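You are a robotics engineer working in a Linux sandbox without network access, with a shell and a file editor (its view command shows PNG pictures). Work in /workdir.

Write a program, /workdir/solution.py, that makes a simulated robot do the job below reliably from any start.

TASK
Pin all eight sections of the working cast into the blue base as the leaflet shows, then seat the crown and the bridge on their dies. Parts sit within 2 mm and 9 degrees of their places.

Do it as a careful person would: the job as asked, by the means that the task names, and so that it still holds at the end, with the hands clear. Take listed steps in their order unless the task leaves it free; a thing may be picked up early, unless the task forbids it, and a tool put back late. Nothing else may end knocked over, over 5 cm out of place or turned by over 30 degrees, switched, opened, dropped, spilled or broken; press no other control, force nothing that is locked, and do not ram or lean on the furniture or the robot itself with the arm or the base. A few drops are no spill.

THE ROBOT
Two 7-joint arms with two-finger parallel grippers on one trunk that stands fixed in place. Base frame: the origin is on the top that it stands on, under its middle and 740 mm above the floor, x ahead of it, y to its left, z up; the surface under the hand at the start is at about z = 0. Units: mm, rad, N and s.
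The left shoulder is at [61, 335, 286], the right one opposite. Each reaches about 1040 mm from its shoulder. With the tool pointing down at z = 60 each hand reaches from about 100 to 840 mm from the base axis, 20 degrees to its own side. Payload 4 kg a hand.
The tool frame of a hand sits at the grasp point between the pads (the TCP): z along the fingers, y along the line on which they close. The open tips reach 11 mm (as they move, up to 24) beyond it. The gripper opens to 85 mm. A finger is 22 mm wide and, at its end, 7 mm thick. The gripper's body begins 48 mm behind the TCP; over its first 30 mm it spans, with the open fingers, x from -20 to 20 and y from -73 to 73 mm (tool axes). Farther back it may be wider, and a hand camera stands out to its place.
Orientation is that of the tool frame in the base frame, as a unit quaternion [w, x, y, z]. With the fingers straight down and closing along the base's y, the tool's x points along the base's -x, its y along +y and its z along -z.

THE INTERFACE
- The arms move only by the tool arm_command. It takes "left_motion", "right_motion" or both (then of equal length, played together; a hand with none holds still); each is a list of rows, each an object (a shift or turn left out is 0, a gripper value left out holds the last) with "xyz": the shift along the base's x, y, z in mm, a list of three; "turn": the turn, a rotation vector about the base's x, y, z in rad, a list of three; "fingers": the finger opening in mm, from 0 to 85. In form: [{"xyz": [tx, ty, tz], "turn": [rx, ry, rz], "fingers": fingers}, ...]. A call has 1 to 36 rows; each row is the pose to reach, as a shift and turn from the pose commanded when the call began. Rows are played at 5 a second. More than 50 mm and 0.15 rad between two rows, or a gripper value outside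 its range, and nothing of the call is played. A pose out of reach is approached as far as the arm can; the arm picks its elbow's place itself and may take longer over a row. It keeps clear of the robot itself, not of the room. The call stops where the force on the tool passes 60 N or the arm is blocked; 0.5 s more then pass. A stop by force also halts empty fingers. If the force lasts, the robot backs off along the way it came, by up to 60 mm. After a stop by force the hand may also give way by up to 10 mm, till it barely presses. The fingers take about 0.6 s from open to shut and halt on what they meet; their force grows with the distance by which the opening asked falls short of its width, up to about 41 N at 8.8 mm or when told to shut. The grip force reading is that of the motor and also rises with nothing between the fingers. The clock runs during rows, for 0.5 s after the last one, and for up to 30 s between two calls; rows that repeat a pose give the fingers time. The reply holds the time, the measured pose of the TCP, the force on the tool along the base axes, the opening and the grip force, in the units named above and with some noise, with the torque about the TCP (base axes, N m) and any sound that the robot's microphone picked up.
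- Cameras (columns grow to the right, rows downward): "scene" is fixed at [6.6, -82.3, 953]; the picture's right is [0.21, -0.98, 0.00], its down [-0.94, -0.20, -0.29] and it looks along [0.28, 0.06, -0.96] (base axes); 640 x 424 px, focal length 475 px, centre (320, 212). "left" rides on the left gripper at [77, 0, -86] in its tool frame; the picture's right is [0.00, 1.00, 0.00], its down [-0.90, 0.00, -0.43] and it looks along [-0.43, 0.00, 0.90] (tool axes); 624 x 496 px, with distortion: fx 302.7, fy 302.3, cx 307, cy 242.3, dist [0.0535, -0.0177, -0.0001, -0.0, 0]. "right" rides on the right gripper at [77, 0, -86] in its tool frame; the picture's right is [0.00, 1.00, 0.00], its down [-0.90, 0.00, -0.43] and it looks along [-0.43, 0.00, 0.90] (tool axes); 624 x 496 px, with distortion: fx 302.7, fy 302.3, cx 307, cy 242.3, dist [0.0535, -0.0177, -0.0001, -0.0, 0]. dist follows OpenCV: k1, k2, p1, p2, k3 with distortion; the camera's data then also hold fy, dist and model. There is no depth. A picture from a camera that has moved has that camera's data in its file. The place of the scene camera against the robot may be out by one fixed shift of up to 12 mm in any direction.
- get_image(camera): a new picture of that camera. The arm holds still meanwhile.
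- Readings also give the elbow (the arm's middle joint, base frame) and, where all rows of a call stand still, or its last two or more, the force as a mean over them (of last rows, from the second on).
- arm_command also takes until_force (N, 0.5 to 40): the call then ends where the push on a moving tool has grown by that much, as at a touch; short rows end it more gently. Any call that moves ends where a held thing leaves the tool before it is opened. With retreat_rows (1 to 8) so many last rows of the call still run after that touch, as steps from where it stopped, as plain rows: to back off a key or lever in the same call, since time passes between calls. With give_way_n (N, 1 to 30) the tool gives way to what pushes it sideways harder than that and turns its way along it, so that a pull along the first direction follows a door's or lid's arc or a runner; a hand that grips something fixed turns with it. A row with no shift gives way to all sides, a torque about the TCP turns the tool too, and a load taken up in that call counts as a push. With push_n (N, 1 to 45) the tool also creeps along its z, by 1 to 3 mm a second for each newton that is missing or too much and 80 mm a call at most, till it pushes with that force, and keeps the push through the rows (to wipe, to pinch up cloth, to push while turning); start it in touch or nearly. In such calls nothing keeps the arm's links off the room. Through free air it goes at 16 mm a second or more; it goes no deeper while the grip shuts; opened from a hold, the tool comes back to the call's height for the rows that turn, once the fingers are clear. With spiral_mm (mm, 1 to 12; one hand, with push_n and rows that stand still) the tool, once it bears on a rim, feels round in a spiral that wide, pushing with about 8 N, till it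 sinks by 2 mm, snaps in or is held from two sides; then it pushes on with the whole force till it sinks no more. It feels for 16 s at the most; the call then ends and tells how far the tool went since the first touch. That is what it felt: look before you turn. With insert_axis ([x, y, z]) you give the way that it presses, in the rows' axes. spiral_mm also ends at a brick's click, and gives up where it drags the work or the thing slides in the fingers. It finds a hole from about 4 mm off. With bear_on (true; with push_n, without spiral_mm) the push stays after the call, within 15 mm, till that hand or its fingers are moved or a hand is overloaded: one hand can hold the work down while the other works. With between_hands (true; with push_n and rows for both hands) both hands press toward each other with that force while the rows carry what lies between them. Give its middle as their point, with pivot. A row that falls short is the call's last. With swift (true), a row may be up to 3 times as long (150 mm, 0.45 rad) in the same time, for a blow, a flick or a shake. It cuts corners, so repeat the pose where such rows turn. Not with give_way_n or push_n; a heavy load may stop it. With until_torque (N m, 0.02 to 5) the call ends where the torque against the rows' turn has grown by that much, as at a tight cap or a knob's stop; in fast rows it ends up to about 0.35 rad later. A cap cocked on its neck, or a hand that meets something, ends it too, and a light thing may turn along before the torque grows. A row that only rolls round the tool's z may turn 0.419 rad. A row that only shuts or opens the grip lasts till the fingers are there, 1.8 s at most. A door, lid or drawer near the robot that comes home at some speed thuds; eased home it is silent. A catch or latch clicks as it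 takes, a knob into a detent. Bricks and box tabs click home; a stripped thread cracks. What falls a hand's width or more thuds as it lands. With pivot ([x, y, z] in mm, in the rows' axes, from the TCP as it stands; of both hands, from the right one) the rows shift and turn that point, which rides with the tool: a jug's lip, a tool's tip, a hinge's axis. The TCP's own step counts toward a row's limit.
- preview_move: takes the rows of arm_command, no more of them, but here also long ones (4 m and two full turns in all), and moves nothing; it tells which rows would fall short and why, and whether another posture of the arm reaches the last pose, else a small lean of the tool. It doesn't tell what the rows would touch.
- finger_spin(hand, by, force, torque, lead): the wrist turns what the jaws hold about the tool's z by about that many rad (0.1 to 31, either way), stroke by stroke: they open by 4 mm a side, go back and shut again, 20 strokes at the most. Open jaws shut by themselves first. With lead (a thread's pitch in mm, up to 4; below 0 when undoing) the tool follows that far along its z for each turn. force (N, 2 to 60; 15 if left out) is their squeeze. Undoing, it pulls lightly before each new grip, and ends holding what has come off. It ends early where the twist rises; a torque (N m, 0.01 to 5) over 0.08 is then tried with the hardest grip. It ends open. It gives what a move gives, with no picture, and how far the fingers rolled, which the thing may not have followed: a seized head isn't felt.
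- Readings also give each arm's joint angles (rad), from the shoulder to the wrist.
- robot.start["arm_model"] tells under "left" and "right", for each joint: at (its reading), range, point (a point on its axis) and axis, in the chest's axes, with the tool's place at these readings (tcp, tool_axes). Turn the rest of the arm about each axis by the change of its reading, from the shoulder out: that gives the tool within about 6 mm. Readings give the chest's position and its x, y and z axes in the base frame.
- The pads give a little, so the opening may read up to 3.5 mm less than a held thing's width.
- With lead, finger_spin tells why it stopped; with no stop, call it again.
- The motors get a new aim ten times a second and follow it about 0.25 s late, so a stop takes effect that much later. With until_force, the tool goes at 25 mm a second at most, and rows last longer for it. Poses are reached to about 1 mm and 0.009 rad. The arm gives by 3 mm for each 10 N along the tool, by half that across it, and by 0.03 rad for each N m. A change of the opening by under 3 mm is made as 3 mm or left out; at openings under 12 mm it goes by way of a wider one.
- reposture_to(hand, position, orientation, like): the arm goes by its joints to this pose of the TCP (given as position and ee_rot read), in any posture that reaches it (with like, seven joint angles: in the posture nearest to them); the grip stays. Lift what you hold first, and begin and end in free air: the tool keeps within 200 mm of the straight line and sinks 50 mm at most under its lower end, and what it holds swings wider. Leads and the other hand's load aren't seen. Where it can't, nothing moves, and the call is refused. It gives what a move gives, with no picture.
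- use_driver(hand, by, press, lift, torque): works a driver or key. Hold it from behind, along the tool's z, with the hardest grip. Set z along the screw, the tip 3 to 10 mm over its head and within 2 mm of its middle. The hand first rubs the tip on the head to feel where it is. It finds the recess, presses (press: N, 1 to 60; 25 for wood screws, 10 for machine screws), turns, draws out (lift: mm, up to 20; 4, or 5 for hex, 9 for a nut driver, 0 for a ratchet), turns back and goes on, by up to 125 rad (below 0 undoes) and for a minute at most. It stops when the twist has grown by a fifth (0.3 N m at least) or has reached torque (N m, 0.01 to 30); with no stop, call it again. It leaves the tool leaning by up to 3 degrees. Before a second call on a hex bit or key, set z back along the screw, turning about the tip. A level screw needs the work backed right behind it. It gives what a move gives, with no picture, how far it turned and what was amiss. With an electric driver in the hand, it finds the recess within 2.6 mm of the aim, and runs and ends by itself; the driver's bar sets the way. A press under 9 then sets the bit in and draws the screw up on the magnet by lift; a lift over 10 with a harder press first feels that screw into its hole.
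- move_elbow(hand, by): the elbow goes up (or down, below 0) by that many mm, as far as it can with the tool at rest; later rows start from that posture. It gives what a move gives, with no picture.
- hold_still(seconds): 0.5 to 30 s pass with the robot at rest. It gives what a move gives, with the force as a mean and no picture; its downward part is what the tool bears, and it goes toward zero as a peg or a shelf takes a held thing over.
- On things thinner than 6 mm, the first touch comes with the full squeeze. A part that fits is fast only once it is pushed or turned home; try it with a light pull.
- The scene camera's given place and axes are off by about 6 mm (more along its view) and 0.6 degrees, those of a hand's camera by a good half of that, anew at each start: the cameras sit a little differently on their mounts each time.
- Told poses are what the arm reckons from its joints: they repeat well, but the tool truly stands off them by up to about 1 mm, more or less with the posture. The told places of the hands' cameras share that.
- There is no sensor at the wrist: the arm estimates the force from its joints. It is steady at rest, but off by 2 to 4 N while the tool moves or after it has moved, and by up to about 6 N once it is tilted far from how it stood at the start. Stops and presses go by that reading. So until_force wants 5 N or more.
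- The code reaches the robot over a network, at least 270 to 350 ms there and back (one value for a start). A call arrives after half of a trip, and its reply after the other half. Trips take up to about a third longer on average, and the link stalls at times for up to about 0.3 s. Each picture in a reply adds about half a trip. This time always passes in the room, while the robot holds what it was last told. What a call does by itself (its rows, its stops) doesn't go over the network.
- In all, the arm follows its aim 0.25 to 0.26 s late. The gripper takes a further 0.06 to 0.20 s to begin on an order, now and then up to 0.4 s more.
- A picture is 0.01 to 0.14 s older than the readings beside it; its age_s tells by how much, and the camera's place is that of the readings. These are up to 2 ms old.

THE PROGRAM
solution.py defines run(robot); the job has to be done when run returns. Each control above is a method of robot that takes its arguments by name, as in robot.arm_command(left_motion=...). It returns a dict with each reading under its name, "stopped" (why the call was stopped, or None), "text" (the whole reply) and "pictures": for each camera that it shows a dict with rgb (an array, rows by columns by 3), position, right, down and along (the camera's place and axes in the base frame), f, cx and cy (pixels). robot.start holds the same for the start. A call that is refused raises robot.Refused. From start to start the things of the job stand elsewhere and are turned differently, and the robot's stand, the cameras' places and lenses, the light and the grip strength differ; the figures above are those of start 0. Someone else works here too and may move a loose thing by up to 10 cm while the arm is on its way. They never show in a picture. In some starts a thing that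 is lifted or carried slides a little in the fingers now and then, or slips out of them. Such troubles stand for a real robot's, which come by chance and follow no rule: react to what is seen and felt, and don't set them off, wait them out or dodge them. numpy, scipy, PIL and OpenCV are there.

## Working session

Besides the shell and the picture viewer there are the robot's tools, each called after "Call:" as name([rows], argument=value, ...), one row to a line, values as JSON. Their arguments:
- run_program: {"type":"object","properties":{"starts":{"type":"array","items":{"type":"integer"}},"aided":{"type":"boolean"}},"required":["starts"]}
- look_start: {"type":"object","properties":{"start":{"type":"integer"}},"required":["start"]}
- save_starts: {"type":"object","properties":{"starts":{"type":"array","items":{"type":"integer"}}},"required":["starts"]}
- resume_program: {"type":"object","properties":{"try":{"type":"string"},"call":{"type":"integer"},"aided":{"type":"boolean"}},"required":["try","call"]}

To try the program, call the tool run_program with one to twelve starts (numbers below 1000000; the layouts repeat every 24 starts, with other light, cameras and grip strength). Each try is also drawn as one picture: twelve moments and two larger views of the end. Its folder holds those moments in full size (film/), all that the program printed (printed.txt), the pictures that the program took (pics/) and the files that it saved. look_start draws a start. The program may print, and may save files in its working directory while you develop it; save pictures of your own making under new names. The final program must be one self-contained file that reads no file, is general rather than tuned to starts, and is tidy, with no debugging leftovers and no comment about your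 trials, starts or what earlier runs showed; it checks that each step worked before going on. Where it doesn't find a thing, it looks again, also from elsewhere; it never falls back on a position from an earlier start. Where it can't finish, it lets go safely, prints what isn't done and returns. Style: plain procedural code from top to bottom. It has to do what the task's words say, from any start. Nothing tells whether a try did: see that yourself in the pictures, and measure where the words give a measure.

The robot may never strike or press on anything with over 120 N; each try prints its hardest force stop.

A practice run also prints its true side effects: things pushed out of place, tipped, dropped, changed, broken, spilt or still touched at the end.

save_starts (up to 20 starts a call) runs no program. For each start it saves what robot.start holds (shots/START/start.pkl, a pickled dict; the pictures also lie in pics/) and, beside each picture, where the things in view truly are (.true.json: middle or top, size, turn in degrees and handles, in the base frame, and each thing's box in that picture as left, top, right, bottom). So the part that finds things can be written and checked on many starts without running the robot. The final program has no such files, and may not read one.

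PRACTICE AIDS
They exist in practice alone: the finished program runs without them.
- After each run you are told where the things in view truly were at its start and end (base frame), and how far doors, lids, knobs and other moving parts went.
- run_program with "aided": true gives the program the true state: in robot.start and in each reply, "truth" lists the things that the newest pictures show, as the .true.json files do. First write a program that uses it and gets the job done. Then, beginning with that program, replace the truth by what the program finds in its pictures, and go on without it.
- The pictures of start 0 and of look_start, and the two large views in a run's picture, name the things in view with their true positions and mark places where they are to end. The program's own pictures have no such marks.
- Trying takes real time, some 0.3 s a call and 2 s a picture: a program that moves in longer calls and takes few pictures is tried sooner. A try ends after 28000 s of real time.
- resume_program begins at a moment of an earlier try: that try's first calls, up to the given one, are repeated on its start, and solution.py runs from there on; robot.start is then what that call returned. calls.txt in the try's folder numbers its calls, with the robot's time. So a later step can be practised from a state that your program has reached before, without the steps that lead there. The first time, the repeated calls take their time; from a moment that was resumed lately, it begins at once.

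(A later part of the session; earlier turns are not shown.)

View /workdir/v/a.png

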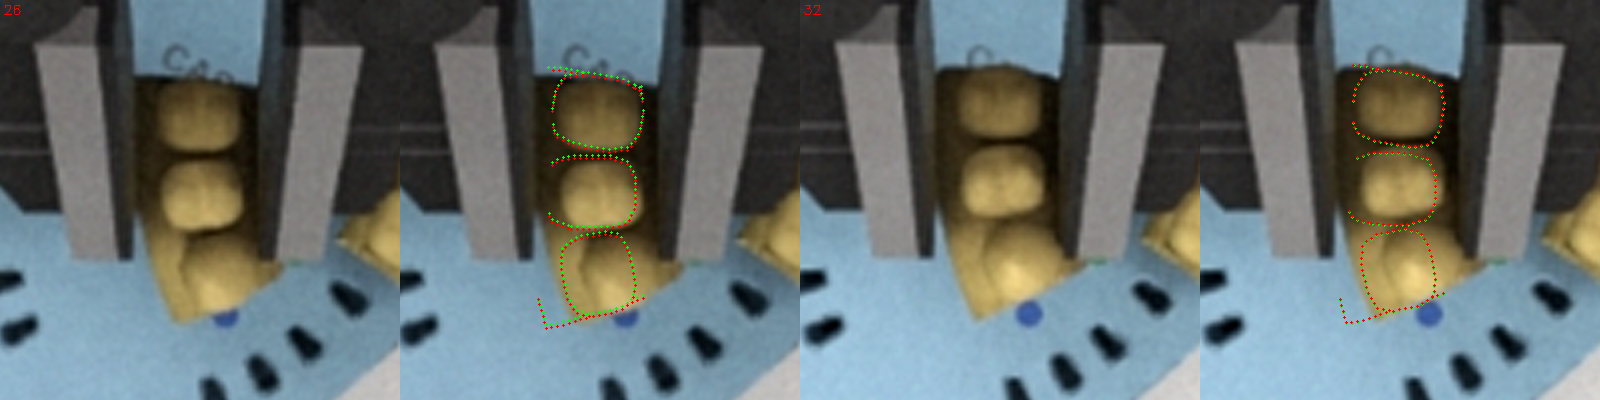

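```bash
cd /workdir && ls && wc -l src/*.py && cat src/a_geometry.py src/b_things.py
```

```text
ba0.py
ba1.py
ba2.py
ba3.py
ba4.pkl
ba4.py
ba5.py
base_fit.pkl
base_rect.pkl
build.py
dev.py
dots0.pkl
e1.py
e2.py
e3.py
e4.py
e5.py
e6.py
e7.py
edge0.py
err.py
exp
falls.pkl
falls.py
h0.py
h1.py
hviews.pkl
layouts.pkl
lg.py
lib0.py
lib1.py
lib2.py
mkresume.py
mksurvey.py
model0.py
mont.py
off.py
old
pics
runs
sheet.py
shots
slots.py
solution.py
src
start0
summ.py
survey.pkl
t1.py
t10.py
t11.py
t12.py
t13.py
t14.py
t15.py
t16.py
t17.py
t18.py
t2.py
t3.py
t4.py
t5.py
t6.py
t7.py
t8.py
t9.py
v
vh.py
vh2.py
vis0.py
  105 src/a_geometry.py
  166 src/b_things.py
  378 src/c_vision.py
  248 src/d_motion.py
  112 src/e_job.py
  185 src/f_job.py
   31 src/z_dev.py
 1225 total
"""Pins the eight sections of a working cast into its base, then seats bridge and crown.

Lengths are in mm and angles in rad. A pose is a 4 x 4 matrix; without a word
on its frame it is given in the robot's base frame.
"""
from types import SimpleNamespace

import cv2
import numpy as np
from scipy.interpolate import CubicSpline
from scipy.optimize import least_squares
from scipy.spatial import ConvexHull, KDTree
from scipy.spatial.transform import Rotation

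state = SimpleNamespace()


# ---------------------------------------------------------------- poses

def shift(x=0.0, y=0.0, z=0.0):
    pose = np.eye(4)
    pose[:3, 3] = x, y, z
    return pose


def turn(x=0.0, y=0.0, z=0.0):
    """The pose that turns by the rotation vector (x, y, z)."""
    pose = np.eye(4)
    pose[:3, :3] = cv2.Rodrigues(np.array([x, y, z], float))[0]
    return pose


def nudge(six):
    return shift(*six[:3]) @ turn(*six[3:])


def level(x, y, z, yaw):
    return shift(x, y, z) @ turn(z=yaw)


def inverse(pose):
    return np.linalg.inv(pose)


def moved(pose, points):
    return np.asarray(points, float) @ pose[:3, :3].T + pose[:3, 3]


def rotation_vector(pose):
    return Rotation.from_matrix(pose[:3, :3]).as_rotvec()


def yaw_of(pose):
    return np.arctan2(pose[1, 0], pose[0, 0])


def wrapped(angle):
    return (angle + np.pi) % (2 * np.pi) - np.pi


def distance(one, other):
    return np.linalg.norm(one[:3, 3] - other[:3, 3])


def angle(one, other):
    return np.linalg.norm(rotation_vector(one @ inverse(other)))


def at_height(pose, z):
    return shift(z=z - pose[2, 3]) @ pose


def between(start, goal, share):
    pose = turn(*share * rotation_vector(goal @ inverse(start))) @ start
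    pose[:3, 3] = start[:3, 3] + share * (goal - start)[:3, 3]
    return pose


# ---------------------------------------------------------------- shapes
# A body is a convex solid, given by its corners.

def box(middle, size):
    corners = np.array([(x, y, z) for x in (-1, 1) for y in (-1, 1) for z in (-1, 1)])
    return middle + corners * np.array(size) / 2


def loft(*rings, power=2.0, count=16):
    """The body through level rings (half x, half y, z, y of the middle); a power over 2 squares them."""
    around = np.arange(count) * 2 * np.pi / count
    unit = np.c_[np.cos(around), np.sin(around)]
    unit /= np.linalg.norm(unit, power, axis=1, keepdims=True)
    return np.vstack([np.c_[unit * (a, b) + (0, y), np.full(count, z)] for a, b, z, y in rings])


def skin(bodies, step):
    """Points all over the faces of bodies, about a step apart."""
    points = []
    for body in bodies:
        for corners in body[ConvexHull(body).simplices]:
            count = 1 + int(np.linalg.norm(corners - np.roll(corners, 1, 0), axis=1).max() / step)
            near, far = np.triu_indices(count + 1)
            points.append(np.c_[near, far - near, count - far] @ corners / count)
    points = np.vstack(points)
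    return points[np.unique(np.round(points / step), axis=0, return_index=True)[1]]


# ---------------------------------------------------------------- the things
# The base's frame lies on its top, midway between the red and the green dot, with the
# front teeth toward -y. A holder's frame lies on the table under its middle. A part's
# frame lies level with the underside of the blocks, midway between its pins, with x along
# the arch and the cheek side toward -y. Teeth count from the front, those at -x below zero.

BASE_TOP = 62.0
HOLDER_TOP = 18.0
HOLDERS = 'left holder', 'right holder'
LEAFLET_LEAN = 0.49
BASE_RIM = np.array([(39.85, 37.65), (45.95, 9.05), (31.1, -31.65), (10.15, -46.55),
                     (-10.15, -46.55), (-31.1, -31.65), (-45.95, 9.05), (-39.85, 37.65)], np.float32)
DOTS = np.array([(-19.08, 0, 0), (18.98, 0, 0), (14.32, -13.84, 0)])

# For each tooth: x and y of its middle, the length of arch that it takes up, half its length
# and thickness, its height, the shares of length and thickness left at its top, and its lean.
TEETH = np.array([(5.05, -35.71, 9.52, 4.59, 2.00, 25.9, 0.96, 0.43, -1.2),
                  (13.00, -32.07, 8.32, 3.61, 2.44, 24.2, 0.96, 0.36, -1.1),
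                  (19.27, -26.42, 8.99, 4.15, 3.69, 25.2, 0.34, 0.10, -1.1),
                  (24.14, -19.33, 8.23, 3.73, 4.78, 22.8, 0.61, 0.77, 0.2),
                  (27.47, -11.73, 8.26, 3.68, 4.73, 22.7, 0.74, 0.77, 0.2),
                  (29.95, -2.01, 11.73, 5.48, 5.85, 22.0, 0.84, 0.80, 0.1),
                  (31.04, 9.69, 11.76, 5.50, 5.95, 22.0, 0.81, 0.75, 0.3),
                  (31.68, 21.43, 11.74, 5.41, 6.04, 22.0, 0.83, 0.71, 0.3)])
# Half widths and heights of a block's cross-section, and half the width of a saw cut.
BLOCKS = {'teeth': ((7.3, 0), (7.3, 9.35), (6.13, 14.1), (4.1, 16.4)),
          'bare': ((7.3, 0), (7.3, 9.35), (6.13, 13.0), (4.1, 14.9)),
          'die': ((7.3, 0), (7.3, 9.1), (5.8, 10.3), (4.35, 12.0))}
SAW_CUT = 0.37
CAP_RIM = 15.15
PIN = np.array([(side * x, y, z) for side in (1, -1) for x, y, z in (
    (1.5, -2.2, 0), (1.0, 2.2, 0), (1.0, -1.4, -9.5), (0.65, 1.4, -9.5), (0.5, -0.8, -11), (0.35, 0.8, -11))])


def arch_curve():
    """The line through the teeth's middles, and how far along it each tooth of one half stands."""
    middles = np.vstack([TEETH[::-1, :2] * (-1, 1), TEETH[:, :2]])
    run = np.r_[0, np.cumsum(np.linalg.norm(np.diff(middles, axis=0), axis=1))]
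    run -= run[-1] / 2
    return CubicSpline(run, middles, bc_type='natural'), run[len(TEETH):]


ARCH, TOOTH_RUN = arch_curve()


def on_arch(run):
    return level(*ARCH(run), 0, np.arctan2(*ARCH(run, 1)[::-1]))


def at_tooth(tooth):
    return on_arch(np.sign(tooth) * TOOTH_RUN[abs(tooth) - 1])


def tooth_bodies(tooth, ground_down):
    """A whole tooth, or the stump of a die, in the base's frame."""
    a, b, top, top_a, top_b, lean = TEETH[abs(tooth) - 1, 3:]
    if ground_down:
        rings = [[(0.63 * a, 0.68 * b, 12.0, 0), (0.82 * a, 0.84 * b, 15.85, 0)],
                 [(0.82 * a - 0.8, 0.84 * b - 0.9, 15.85, 0), (0.53 * a, 0.56 * b, 20.3, 0),
                  (0.44 * a, 0.49 * b, 20.8, 0)]]
    else:
        rings = [[(0.81 * a, 0.88 * b, CAP_RIM, 0), (a, b, 7.65 + 0.49 * top, 0),
                  (a * (0.72 + 0.28 * top_a), b * (0.72 + 0.28 * top_b), 2.85 + 0.81 * top, 0.6 * lean),
                  (a * top_a, b * top_b, top, lean)]]
    return [moved(at_tooth(tooth), loft(*stack, power=3.7)) for stack in rings]


def pinch(points, aside=0.0, depth=np.inf):
    """Where pads that close along y meet a part's skin: the middle, the width, and the lesser area of contact."""
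    across = points[(np.abs(points[:, 0] - aside) < 11) & (points[:, 2] < depth), 1]
    if len(across) < 20:
        return 0, 0, 0
    low, high = across.min(), across.max()
    return (low + high) / 2, high - low, 0.64 * min((across < low + 0.6).sum(), (across > high - 0.6).sum())


def make_part(name, kind, teeth, pins, holder, slot):
    """One part: its shape, its slot in a holder and its seat in the base.

    pins names the teeth that have a pin under them or, for a cap, a die. reach tells how far
    above its seat a part first meets the base or its dies; middle is the frame in which pads lie flat on it.
    """
    ends = np.r_[0, np.cumsum(TEETH[:, 2])]
    cuts = [np.sign(tooth) * ends[abs(tooth) - back] for tooth in teeth for back in (0, 1)]
    runs = np.linspace(min(cuts) + SAW_CUT, max(cuts) - SAW_CUT, 2 * (1 + int(np.ptp(cuts) / 9)) + 1)
    bodies = []
    if kind != 'cap':
        profile = [(0, side * y, z) for side in (1, -1) for y, z in BLOCKS[kind]]
        bodies += [np.vstack([moved(on_arch(run), profile) for run in runs[n:n + 3]])
                   for n in range(0, len(runs) - 1, 2)]
    if kind != 'bare':
        bodies += [body for tooth in teeth for body in tooth_bodies(tooth, kind == 'die')]
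    seat = between(at_tooth(pins[0]), at_tooth(pins[-1]), 0.5)
    bodies = [moved(inverse(seat), body) for body in bodies]
    points = skin(bodies, 0.8)
    frames = [inverse(seat) @ on_arch(runs.mean()) @ turn(z=yaw) for yaw in np.radians(sorted(range(-6, 7), key=abs))]
    return SimpleNamespace(
        name=name, cap=kind == 'cap', teeth=teeth, holder=holder, seat=shift(z=1.0 * (kind == 'cap')) @ seat,
        reach=4.6 if kind == 'cap' else 11.0,
        slot=shift(slot[0], slot[1] - 0.15, HOLDER_TOP - 5 * (kind == 'cap')),
        middle=min(frames, key=lambda frame: round(pinch(moved(inverse(frame), points))[1], 1)),
        bodies=bodies, skin=points, holes=[] if kind == 'cap' else pins,
        pins=[] if kind == 'cap' else [moved(inverse(seat) @ at_tooth(pin), PIN) for pin in pins])


# In the order of the leaflet's steps: large sections, small sections, restorations.
PARTS = [
    make_part('two-molar section', 'teeth', (7, 8), (7, 8), 'right holder', (30, 24)),
    make_part('single molar section', 'teeth', (-7,), (-7,), 'left holder', (52, -24)),
    make_part('three-tooth section', 'teeth', (-5, -4, -3), (-5, -3), 'right holder', (52, -24)),
    make_part('incisor section', 'teeth', (-2, -1, 1, 2, 3), (-2, 3), 'left holder', (0, -24)),
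    make_part('blue die', 'die', (4,), (4,), 'left holder', (-30, 24)),
    make_part('toothless section', 'bare', (5,), (5,), 'right holder', (0, -24)),
    make_part('green die', 'die', (6,), (6,), 'left holder', (-52, -24)),
    make_part('red die', 'die', (-6,), (-6,), 'right holder', (-30, 24)),
    make_part('bridge', 'cap', (4, 5, 6), (4, 6), 'right holder', (-52, -24)),
    make_part('crown', 'cap', (-6,), (-6,), 'left holder', (30, 24)),
]
# The darkest points of the pin holes, as they show from above.
HOLES = {tooth: moved(at_tooth(tooth), (0, -0.15, -0.66)) for part in PARTS for tooth in part.holes}


def holder_body():
    arc = np.radians(np.arange(0, 91, 22.5))
    rings = []
    for inset, z in (2.6, 0), (0, 2.6), (0, HOLDER_TOP - 0.65), (0.65, HOLDER_TOP - 0.02):
        corner = (64.85, 35.9) + (6 - inset) * np.c_[np.cos(arc), np.sin(arc)]
        for signs in (1, 1), (-1, 1), (1, -1), (-1, -1):
            rings.append(np.c_[corner * signs, np.full(len(arc), z)])
    return np.vstack(rings)


HOLDER = holder_body()
SLAB = np.vstack([np.c_[BASE_RIM * size, np.full(8, z)] for size, z in ((0.985, -0.02), (1, -0.7), (1, -16.2))])
STAND = [loft((radius, radius, top, -3.4), (radius, radius, bottom, -3.4), count=32)
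         for radius, top, bottom in ((56.3, -16.2, -22), (28, -22, -50), (56, -50, -BASE_TOP))]
SKIN = dict(dict.fromkeys(HOLDERS, skin([HOLDER], 1.8)), base=skin([SLAB] + STAND, 1.8))


# state.place holds the poses of the base, the holders and the leaflet. state.where tells for each
# part whether it is on the base or on its holder; it is None for a part that is held or lies loose.

def parts_on(name):
    return [part for part in PARTS if state.where[part.name] == name]


def fitting(part, name):
    return part.seat if name == 'base' else part.slot


def home(part, name):
    """The pose of a part that sits in the base or in its holder."""
    return state.place[name] @ fitting(part, name)


def bodies_of(name):
    """The base or a holder with the parts on it, in its own frame."""
    parts = [moved(fitting(part, name), body) for part in parts_on(name) for body in part.bodies]
    return [SLAB if name == 'base' else HOLDER] + parts


def all_bodies(but=None):
    """All that stands on the work place, but for the base or one holder."""
    bodies = [moved(state.place[name], body) for name in SKIN if name != but for body in bodies_of(name)]
    return bodies + [moved(state.place['base'], body) for body in STAND]
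```

```bash
cd /workdir && cat src/c_vision.py
```

```text
# ---------------------------------------------------------------- pictures

def look(hand):
    """Takes a picture with the hand's camera."""
    return make_view(hand, state.robot.get_image(camera=hand)['pictures'][hand])


def camera_pose(picture):
    pose = shift(*picture['position'])
    pose[:3, :3] = Rotation.from_matrix(np.transpose([picture[k] for k in ('right', 'down', 'along')])).as_matrix()
    return pose


def make_view(hand, picture):
    """A picture with its camera's pose, which is tied to the tool's so that both share one frame."""
    pose = camera_pose(picture) @ inverse(state.mount[hand])
    pose[:3, 3] = tool(hand)[:3, 3]
    view = SimpleNamespace(
        hand=hand, rgb=picture['rgb'].astype(np.float32), tool=pose, mount=pose @ state.mount[hand],
        camera=pose @ state.mount[hand] @ nudge(state.camera_fix.get(hand, np.zeros(6))), dist=picture['dist'],
        focal=np.array([picture['f'], picture['fy']]), centre=np.array([picture['cx'], picture['cy']]))
    view.shade = shades(view.rgb)
    view.free = np.ones(view.rgb.shape[:2], np.float32)
    for body in finger_shapes(finger_gap(hand)):
        hull = cv2.convexHull(project(view, moved(view.tool, body)).astype(np.int32))
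        cv2.fillConvexPoly(view.free, hull, 0)
    view.free = cv2.erode(view.free, np.ones((7, 7) if hand in state.camera_fix else (21, 21)))
    return view


def finger_shapes(gap):
    """Convex bodies, in the tool's frame, that cover the gripper as its camera sees it."""
    bodies = [box((0, 0, -62), (42, 150, 26))]
    for side in 1, -1:
        tip = box((0, side * (gap / 2 + 3.7), tip_reach(gap) - 19), (22, 7.4, 38))
        link = box((0, side * (gap / 2 + 10), tip_reach(gap) - 24), (15, 10, 34))
        knuckle = box((0, side * (gap / 4 + 32), -45), (38, 52, 40))
        bodies += [tip, np.vstack([link, knuckle])]
    return bodies


def tip_reach(gap):
    """How far the fingertips stand beyond the tool's centre point."""
    return np.sqrt(57.2 ** 2 - (gap / 2 - 5.5) ** 2) - 33.2


def project(view, points, camera=None):
    """The pixels at which points show."""
    seen = moved(inverse(view.camera if camera is None else camera), points)
    flat = seen[..., :2] / np.maximum(seen[..., 2:], 1)
    square = np.minimum((flat ** 2).sum(-1, keepdims=True), 3)
    return flat * (1 + view.dist[0] * square + view.dist[1] * square ** 2) * view.focal + view.centre


def sample(image, pixels):
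    pixels = np.asarray(pixels, np.float32)
    flat = pixels.reshape(len(pixels), -1, 2)
    values = cv2.remap(image, flat[..., 0], flat[..., 1], cv2.INTER_LINEAR)
    return values.reshape(pixels.shape[:-1] + image.shape[2:])


def shades(rgb):
    """Maps from 0 to 1 of the shades that matter, judged against the light grey table."""
    logs = np.log(cv2.GaussianBlur(rgb, (0, 0), 0.7) + 12)
    light = logs.mean(2)
    bright = light > np.percentile(light, 70)
    warm = logs[..., 0] - logs[..., 2]
    warm -= np.median(warm[bright])
    light -= np.median(light[bright])
    spot = cv2.morphologyEx(light, cv2.MORPH_BLACKHAT, np.ones((9, 9)))
    return {'blue': np.clip((-warm - 0.08) / 0.2, 0, 1) * (light > -0.9),
            'yellow': np.clip((warm - 0.2) / 0.4, 0, 1),
            'dark': np.clip((-light - 0.35) / 0.4, 0, 1),
            'spot': np.clip(spot / 0.4, 0, 1)}


# ---------------------------------------------------------------- finding things roughly
# A pattern is a list of layers. A layer names a shade and a height, and holds points
# of the thing's own frame with weights: above zero where the shade should show.

def lattice(half_x, half_y, step=2.0):
    return np.mgrid[-half_x:half_x + 0.1:step, -half_y:half_y + 0.1:step].reshape(2, -1).T


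def layer(shade, z, points, inside, weight=1.0):
    return shade, z, points, weight * (inside / max(inside.sum(), 1) - ~inside / (~inside).sum())


def under(points, name, margin, but=None):
    """Which points of the base's or a holder's plan lie within a margin of the parts on it."""
    covered = np.zeros(len(points), bool)
    for part in parts_on(name):
        if part.name != but:
            covered |= KDTree(moved(fitting(part, name), part.skin)[:, :2]).query(points)[0] < margin
    return covered


def open_marks():
    """The base's dots and those of its holes that are still open."""
    filled = [hole for part in parts_on('base') for hole in part.holes]
    return np.vstack([DOTS] + [place for hole, place in HOLES.items() if hole not in filled])


def base_pattern():
    points = lattice(56, 56)
    points = points[np.hypot(*points.T) < 57]
    depth = np.array([cv2.pointPolygonTest(BASE_RIM, tuple(p), True) for p in points])
    covered, yellow = under(points, 'base', 5), under(points, 'base', 1)
    top = points[(depth > 3) & ~covered]
    spots = (np.abs(top[:, None] - open_marks()[:, :2]) <= 2).all(2).any(1)
    pattern = [layer('blue', BASE_TOP - 5, points[~covered], depth[~covered] > 0),
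               layer('spot', BASE_TOP, top, spots, 0.7 * (1 - covered[depth > 0].mean()) ** 2)]
    return pattern + [layer('yellow', BASE_TOP + 10, points, yellow, 3 * yellow.mean())] * bool(yellow.any())


def holder_pattern(name):
    points = lattice(85, 55)
    top = (np.abs(points) < (71, 42)).all(1)
    covered, yellow = under(points, name, 1), under(points, name, 1, but='bridge')
    pattern = [layer('dark', HOLDER_TOP - 8, points[~covered], top[~covered])]
    return pattern + [layer('yellow', HOLDER_TOP + 10, points[top], yellow[top])] * bool(yellow.any())


def leaflet_pattern():
    """Rows across the leaflet's sloping face, with the spans of its coloured pictures."""
    rows = [('blue', 240, [(-172, -90)]), ('blue', 205, [(-162, -100)]), ('blue', 115, [(-20, 24)]),
            ('blue', 98, [(-20, 18), (92, 170)]), ('blue', 68, [(110, 152)]),
            ('yellow', 72, [(-22, 24), (98, 110), (153, 166)]), ('yellow', 40, [(115, 146)]),
            ('dark', 25, [(-28, 28)])]
    x = np.arange(-200.0, 201, 3)
    return [layer(shade, up * np.cos(LEAFLET_LEAN), np.c_[x, np.full(len(x), up * np.sin(LEAFLET_LEAN))],
                  np.any([(x >= a) & (x <= b) for a, b in spans], 0)) for shade, up, spans in rows]


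def match(views, pattern, middle, radius, cell, yaws, avoid=()):
    """Slides and turns a pattern over the table. Gives the best score (1 at most) and pose."""
    pad = int(max(np.hypot(*points.T).max() for _, _, points, _ in pattern) / cell) + 2
    steps = np.arange(-int(radius / cell) - pad, int(radius / cell) + pad + 1) * cell
    grid = np.stack(np.meshgrid(middle[0] + steps, middle[1] + steps, [0], indexing='ij'), -1)[:, :, 0]
    maps = []
    for shade, z, _, _ in pattern:
        total = count = 0
        for view in views:
            pixels = project(view, grid + (0, 0, z))
            free = sample(view.free, pixels)
            total, count = total + free * (sample(view.shade[shade], pixels) - 0.5), count + free
        maps.append(cv2.GaussianBlur(total / np.maximum(count, 1), (0, 0), 0.8))
    places = grid[pad:-pad, pad:-pad, :2]
    barred = sum(9.0 * (np.linalg.norm(places - pose[:2, 3], axis=2) < 70) for pose in avoid)
    best = -np.inf, None
    for yaw in yaws:
        score = -barred
        for image, (_, _, points, weights) in zip(maps, pattern):
            kernel = np.zeros((2 * pad + 1, 2 * pad + 1), np.float32)
            cells = pad + np.round(points @ turn(z=yaw)[:2, :2].T / cell).astype(int)
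            np.add.at(kernel, tuple(cells.T), weights)
            score = score + cv2.matchTemplate(image, kernel, cv2.TM_CCORR)
        at = np.unravel_index(score.argmax(), score.shape)
        if score[at] > best[0]:
            best = score[at], level(*places[at], 0, yaw)
    return 2 * best[0] / sum(np.abs(weights).sum() for *_, weights in pattern), best[1]


def fan(pose, degrees, step=1.5):
    return yaw_of(pose) + np.radians(np.arange(-degrees, degrees + 0.01, step))


def search(views, pattern, doubt=9, avoid=()):
    """Looks for a pattern all over the table; its first guess of the turn may be doubt degrees out."""
    _, rough = match(views, pattern, (250, 0), 620, 5, np.radians(np.arange(0, 360, 6)), avoid)
    return match(views, pattern, rough[:2, 3], 15, 1.5, fan(rough, doubt))


# ---------------------------------------------------------------- measuring things

def hidden(points, eye, body):
    """Which points lie in a body or behind it."""
    planes = ConvexHull(body).equations
    near, far = planes[:, :3] @ eye + planes[:, 3] - 1e-3, points @ planes[:, :3].T + planes[:, 3] - 1e-3
    crossing = near / (near - far + 1e-12)
    enter = np.where(near > 0, np.where(far < 0, crossing, 2), 0).max(1)
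    return enter <= np.where((near < 0) & (far > 0), crossing, 1).min(1)


def outline(view, pose, bodies, hiding=(), step=1.5):
    """Points on the visible outlines of a thing's bodies, and their normals in the picture."""
    placed = [moved(pose, body) for body in bodies]
    points, normals, owners = [], [], []
    for number, body in enumerate(placed):
        pixels = project(view, body)
        order = cv2.convexHull(pixels.astype(np.float32), returnPoints=False)[:, 0]
        sides = np.roll(pixels[order], -1, 0) - pixels[order]
        lengths = np.linalg.norm(sides, axis=1) + 1e-9
        ends = np.cumsum(lengths)
        run = np.arange(step / 2, ends[-1], max(step, ends[-1] / 250))
        side = np.searchsorted(ends, run)
        rest = ((ends[side] - run) / lengths[side])[:, None]
        points.append(body[order[side]] * rest + body[np.roll(order, -1)[side]] * (1 - rest))
        normals.append((sides[:, ::-1] * (1, -1) / lengths[:, None])[side])
        owners += [number] * len(run)
    points, normals, owners = np.vstack(points), np.vstack(normals), np.array(owners)
    pixels = project(view, points)
    shown = sample(view.free, pixels) > 0.99
    for number, body in enumerate(placed + list(hiding)):
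        corners = project(view, body)
        near = shown & (owners != number) & ((pixels > corners.min(0) - 1) & (pixels < corners.max(0) + 1)).all(1)
        if near.any():
            shown[near] = ~hidden(points[near], view.camera[:3, 3], body)
    return moved(inverse(pose), points[shown]), normals[shown]


def edges(view, pixels, normals, reach):
    """Where along each normal the colour changes most steeply, and how clear that edge is, from 0 to 1."""
    steps = np.arange(-reach - 1.5, reach + 1.51, 0.25)
    profile = sample(view.rgb, pixels[:, None] + normals[:, None] * steps[:, None])
    change, steps = np.linalg.norm(profile[:, :-6] - profile[:, 6:], axis=2), steps[3:-3]
    peak = (change * np.exp(-0.35 * (steps / reach) ** 2)).argmax(1)
    height = change[np.arange(len(peak)), peak]
    weight = np.maximum(change - 0.6 * height[:, None], 0) * (np.abs(steps - steps[peak, None]) <= 1.5)
    clear = np.clip(height / (7 + 0.08 * profile.mean((1, 2))) - 1, 0, 1)
    return (weight * steps).sum(1) / (weight.sum(1) + 1e-9), clear


def fit_outline(views, pose, doubt, bodies, hiding=(), reaches=(4, 2, 1.5)):
    """Moves a thing till its outlines lie on the edges in the pictures.

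    doubt tells how far its pose may be out along and about its own axes. Gives the
    new pose and the share of the outlines that then lies on an edge.
    """
    change, doubt = np.zeros(6), np.array(doubt, float)
    for reach in reaches:
        now, traced = pose @ nudge(change * doubt), []
        for view in views:
            points, normals = outline(view, now, bodies, hiding)
            if len(points) >= 8:
                pixels = project(view, moved(now, points))
                offsets, clear = edges(view, pixels, normals, reach)
                traced.append((view, points, normals, pixels + normals * offsets[:, None], clear))
        if not traced:
            return pose, 0.0
        weights = np.concatenate([clear for *_, clear in traced])

        def misses(change):
            trial = pose @ nudge(change * doubt)
            return np.concatenate([((project(view, moved(trial, points)) - found) * normals).sum(1)
                                   for view, points, normals, found, _ in traced])

        def residuals(change):
            miss = misses(change)
            return np.r_[weights * miss / np.hypot(1, miss / (0.3 * reach)), change]

        change = least_squares(residuals, change, max_nfev=12).x
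    return pose @ nudge(change * doubt), np.mean((np.abs(misses(change)) < 0.7) * weights)


def base_marks(view, base):
    """The dots and open holes that show whole: their places on the base and their pixels."""
    patch = np.stack(np.meshgrid(*[np.arange(-6, 6.1, 0.25)] * 2, [0]), -1)[:, :, 0]
    cool = view.rgb[..., 1:].mean(2)
    places, pixels = [], []
    for mark in open_marks():
        grid = project(view, moved(base, patch + mark))
        values = sample(cool, grid)
        ink = np.clip((0.7 - values / max(np.percentile(values, 70), 1)) / 0.35, 0, 1)
        labels = cv2.connectedComponents((ink > 0).astype(np.uint8))[1]
        blob = (labels == labels[24, 24]) & (ink > 0)
        ring = (cv2.dilate(blob.astype(np.uint8), np.ones((7, 7))) > 0) & ~blob
        colours = sample(view.rgb, grid)[ring]
        if (8 < blob.sum() / 16 < 30 and sample(view.free, grid)[ring].min() > 0.99
                and np.mean(colours[:, 2] < 0.85 * colours[:, 0]) < 0.03):
            places.append(mark)
            pixels.append(np.average(grid[blob], 0, ink[blob]))
    return np.reshape(places, (-1, 3)), np.reshape(pixels, (-1, 2))


def refit_base(view, hiding):
    """Sharpens the base's pose by the parts on it, its dots and its holes.

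    The base is clamped fast, but the arm's own error changes a little with its posture.
    """
    last = base = state.place['base']
    if parts_on('base'):
        base = fit_outline([view], base, (0.5, 0.5, 1e-3, 1e-5, 1e-5, 0.004), bodies_of('base')[1:],
                           [moved(base, SLAB)] + hiding, (2.5, 1.5))[0]
    places, pixels = base_marks(view, base)
    doubt = np.array([0.15, 0.15, 0, 0, 0, 0.002])

    def residuals(change):
        return np.r_[(project(view, moved(base @ nudge(change * doubt), places)) - pixels).ravel() / 0.3, change]

    state.place['base'] = base @ nudge(least_squares(residuals, np.zeros(6), loss='soft_l1').x * doubt)
    trace('base', (inverse(last) @ state.place['base'])[:2, 3], round(np.degrees(yaw_of(state.place['base']) - yaw_of(last)), 2), len(places))


def locate(view, name, hiding=()):
    """Measures where the base or a holder stands; a holder may have been moved. Tells whether it showed."""
    if name == 'base':
        refit_base(view, list(hiding))
        return True
    last, pattern = state.place[name], holder_pattern(name)
    others = [state.place[other] for other in HOLDERS if other != name]
    _, rough = match([view], pattern, last[:2, 3], 130, 4, fan(last, 45, 5), others)
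    _, rough = match([view], pattern, rough[:2, 3], 9, 1, fan(rough, 6))
    doubt = (2, 2, 1e-3, 1e-5, 1e-5, 0.02)
    fits = [fit_outline([view], pose, doubt, bodies_of(name), all_bodies(but=name) + list(hiding), (5, 2.5, 1.5))
            for pose in (last, rough)]
    pose, share = fits[1] if fits[1][1] > fits[0][1] + 0.05 else fits[0]
    trace('locate', name, (inverse(last) @ pose)[:3, 3], round(np.degrees(yaw_of(pose) - yaw_of(last)), 2), round(fits[0][1], 2), round(fits[1][1], 2))
    if share > 0.45:
        state.place[name] = pose
    return share > 0.45


def contrast(view, poses, bodies, hiding=()):
    """For poses that are turned alike: how well a thing's outlines there part different colours."""
    points, normals = outline(view, poses[len(poses) // 2], bodies, hiding)
    if len(points) < 8:
        return np.zeros(len(poses))
    pixels = project(view, np.array([moved(pose, points) for pose in poses]))
    step = np.log((sample(view.rgb, pixels - 1.3 * normals) + 12) / (sample(view.rgb, pixels + 1.3 * normals) + 12))
    light = step.mean(2)
    strength = np.linalg.norm(step - light[..., None], axis=2) / 0.25 + np.abs(light) / 1.5
    return (strength / (strength + 1)).mean(1)


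def fit_held(view, part, held, depth_doubt):
    """The pose of a part between the fingers, in the tool's frame, from where it was thought to be.

    One picture hardly shows how deep the part sits, so that is only let vary by depth_doubt.
    """
    pads = shift(z=tip_reach(finger_gap(view.hand)) - 5)
    bodies = [moved(inverse(pads) @ held, body) for body in part.bodies + part.pins]
    slides = np.arange(-8, 8.1, 0.4)
    best = -np.inf, None
    for lean in np.radians(np.arange(-24, 25, 3)):
        poses = [view.tool @ pads @ shift(x=slide) @ turn(y=lean) for slide in slides]
        scores = contrast(view, poses, bodies) - 0.05 * np.tanh(np.hypot(slides / 2.5, lean / 0.12)) - 0.4 * lean ** 2
        if scores.max() > best[0]:
            best = scores.max(), poses[scores.argmax()]
    pose, share = fit_outline([view], best[1], (1, 0.2, depth_doubt, 0.002, 0.02, 0.01), bodies, reaches=(2.5, 1.5))
    seen = inverse(view.tool) @ pose @ inverse(pads) @ held
    trace('held', (seen - held)[:3, 3], np.degrees(rotation_vector(seen @ inverse(held))), round(best[0], 2), round(share, 2))
    return seen


def sitting(view, part, name):
    """The shares of a part's outlines that fit if it is home, and if it stands proud of its home."""
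    shares = [fit_outline([view], shift(z=z) @ home(part, name), (0.2, 0.2, 0.4, 0.005, 0.005, 0.02),
                          part.bodies, all_bodies(), (2, 1.5))[1] for z in (0, 3, 5, 7, 9)]
    trace('sitting', part.name, np.array(shares))
    return shares[0], max(shares[1:])


def fit_camera(views):
    """Finds how the camera sits on its mount, and the base's pose, from views of the base.

    Gives both and the typical miss in pixels, or None if too few marks showed.
    """
    base, marked = state.place['base'], []
    for view in views:
        _, seen = match([view], base_pattern(), base[:2, 3], 18, 1, fan(base, 3, 1))
        places, pixels = base_marks(view, seen @ shift(z=BASE_TOP))
        if len(places) >= 3:
            marked.append((view, places, pixels))
    if len(marked) < 3:
        return None
    doubt = np.r_[[5] * 3, [0.01] * 3, 10, 10, 0.2, 1e-4, 1e-4, 0.05, ([0.2] * 3 + [0.001] * 3) * len(marked)]

    def misses(change):
        fix, offset, *jitters = (change * doubt).reshape(-1, 6)
        return np.vstack([project(view, moved(base @ nudge(offset), places), view.mount @ nudge(fix + jitter))
                          - pixels for (view, places, pixels), jitter in zip(marked, jitters)]).ravel()

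    change = least_squares(lambda c: np.r_[misses(c) / 0.15, c], np.zeros(len(doubt)), loss='soft_l1').x
    fix, offset = (change * doubt)[:12].reshape(2, 6)
    return fix, base @ nudge(offset), np.median(np.abs(misses(change)))
```

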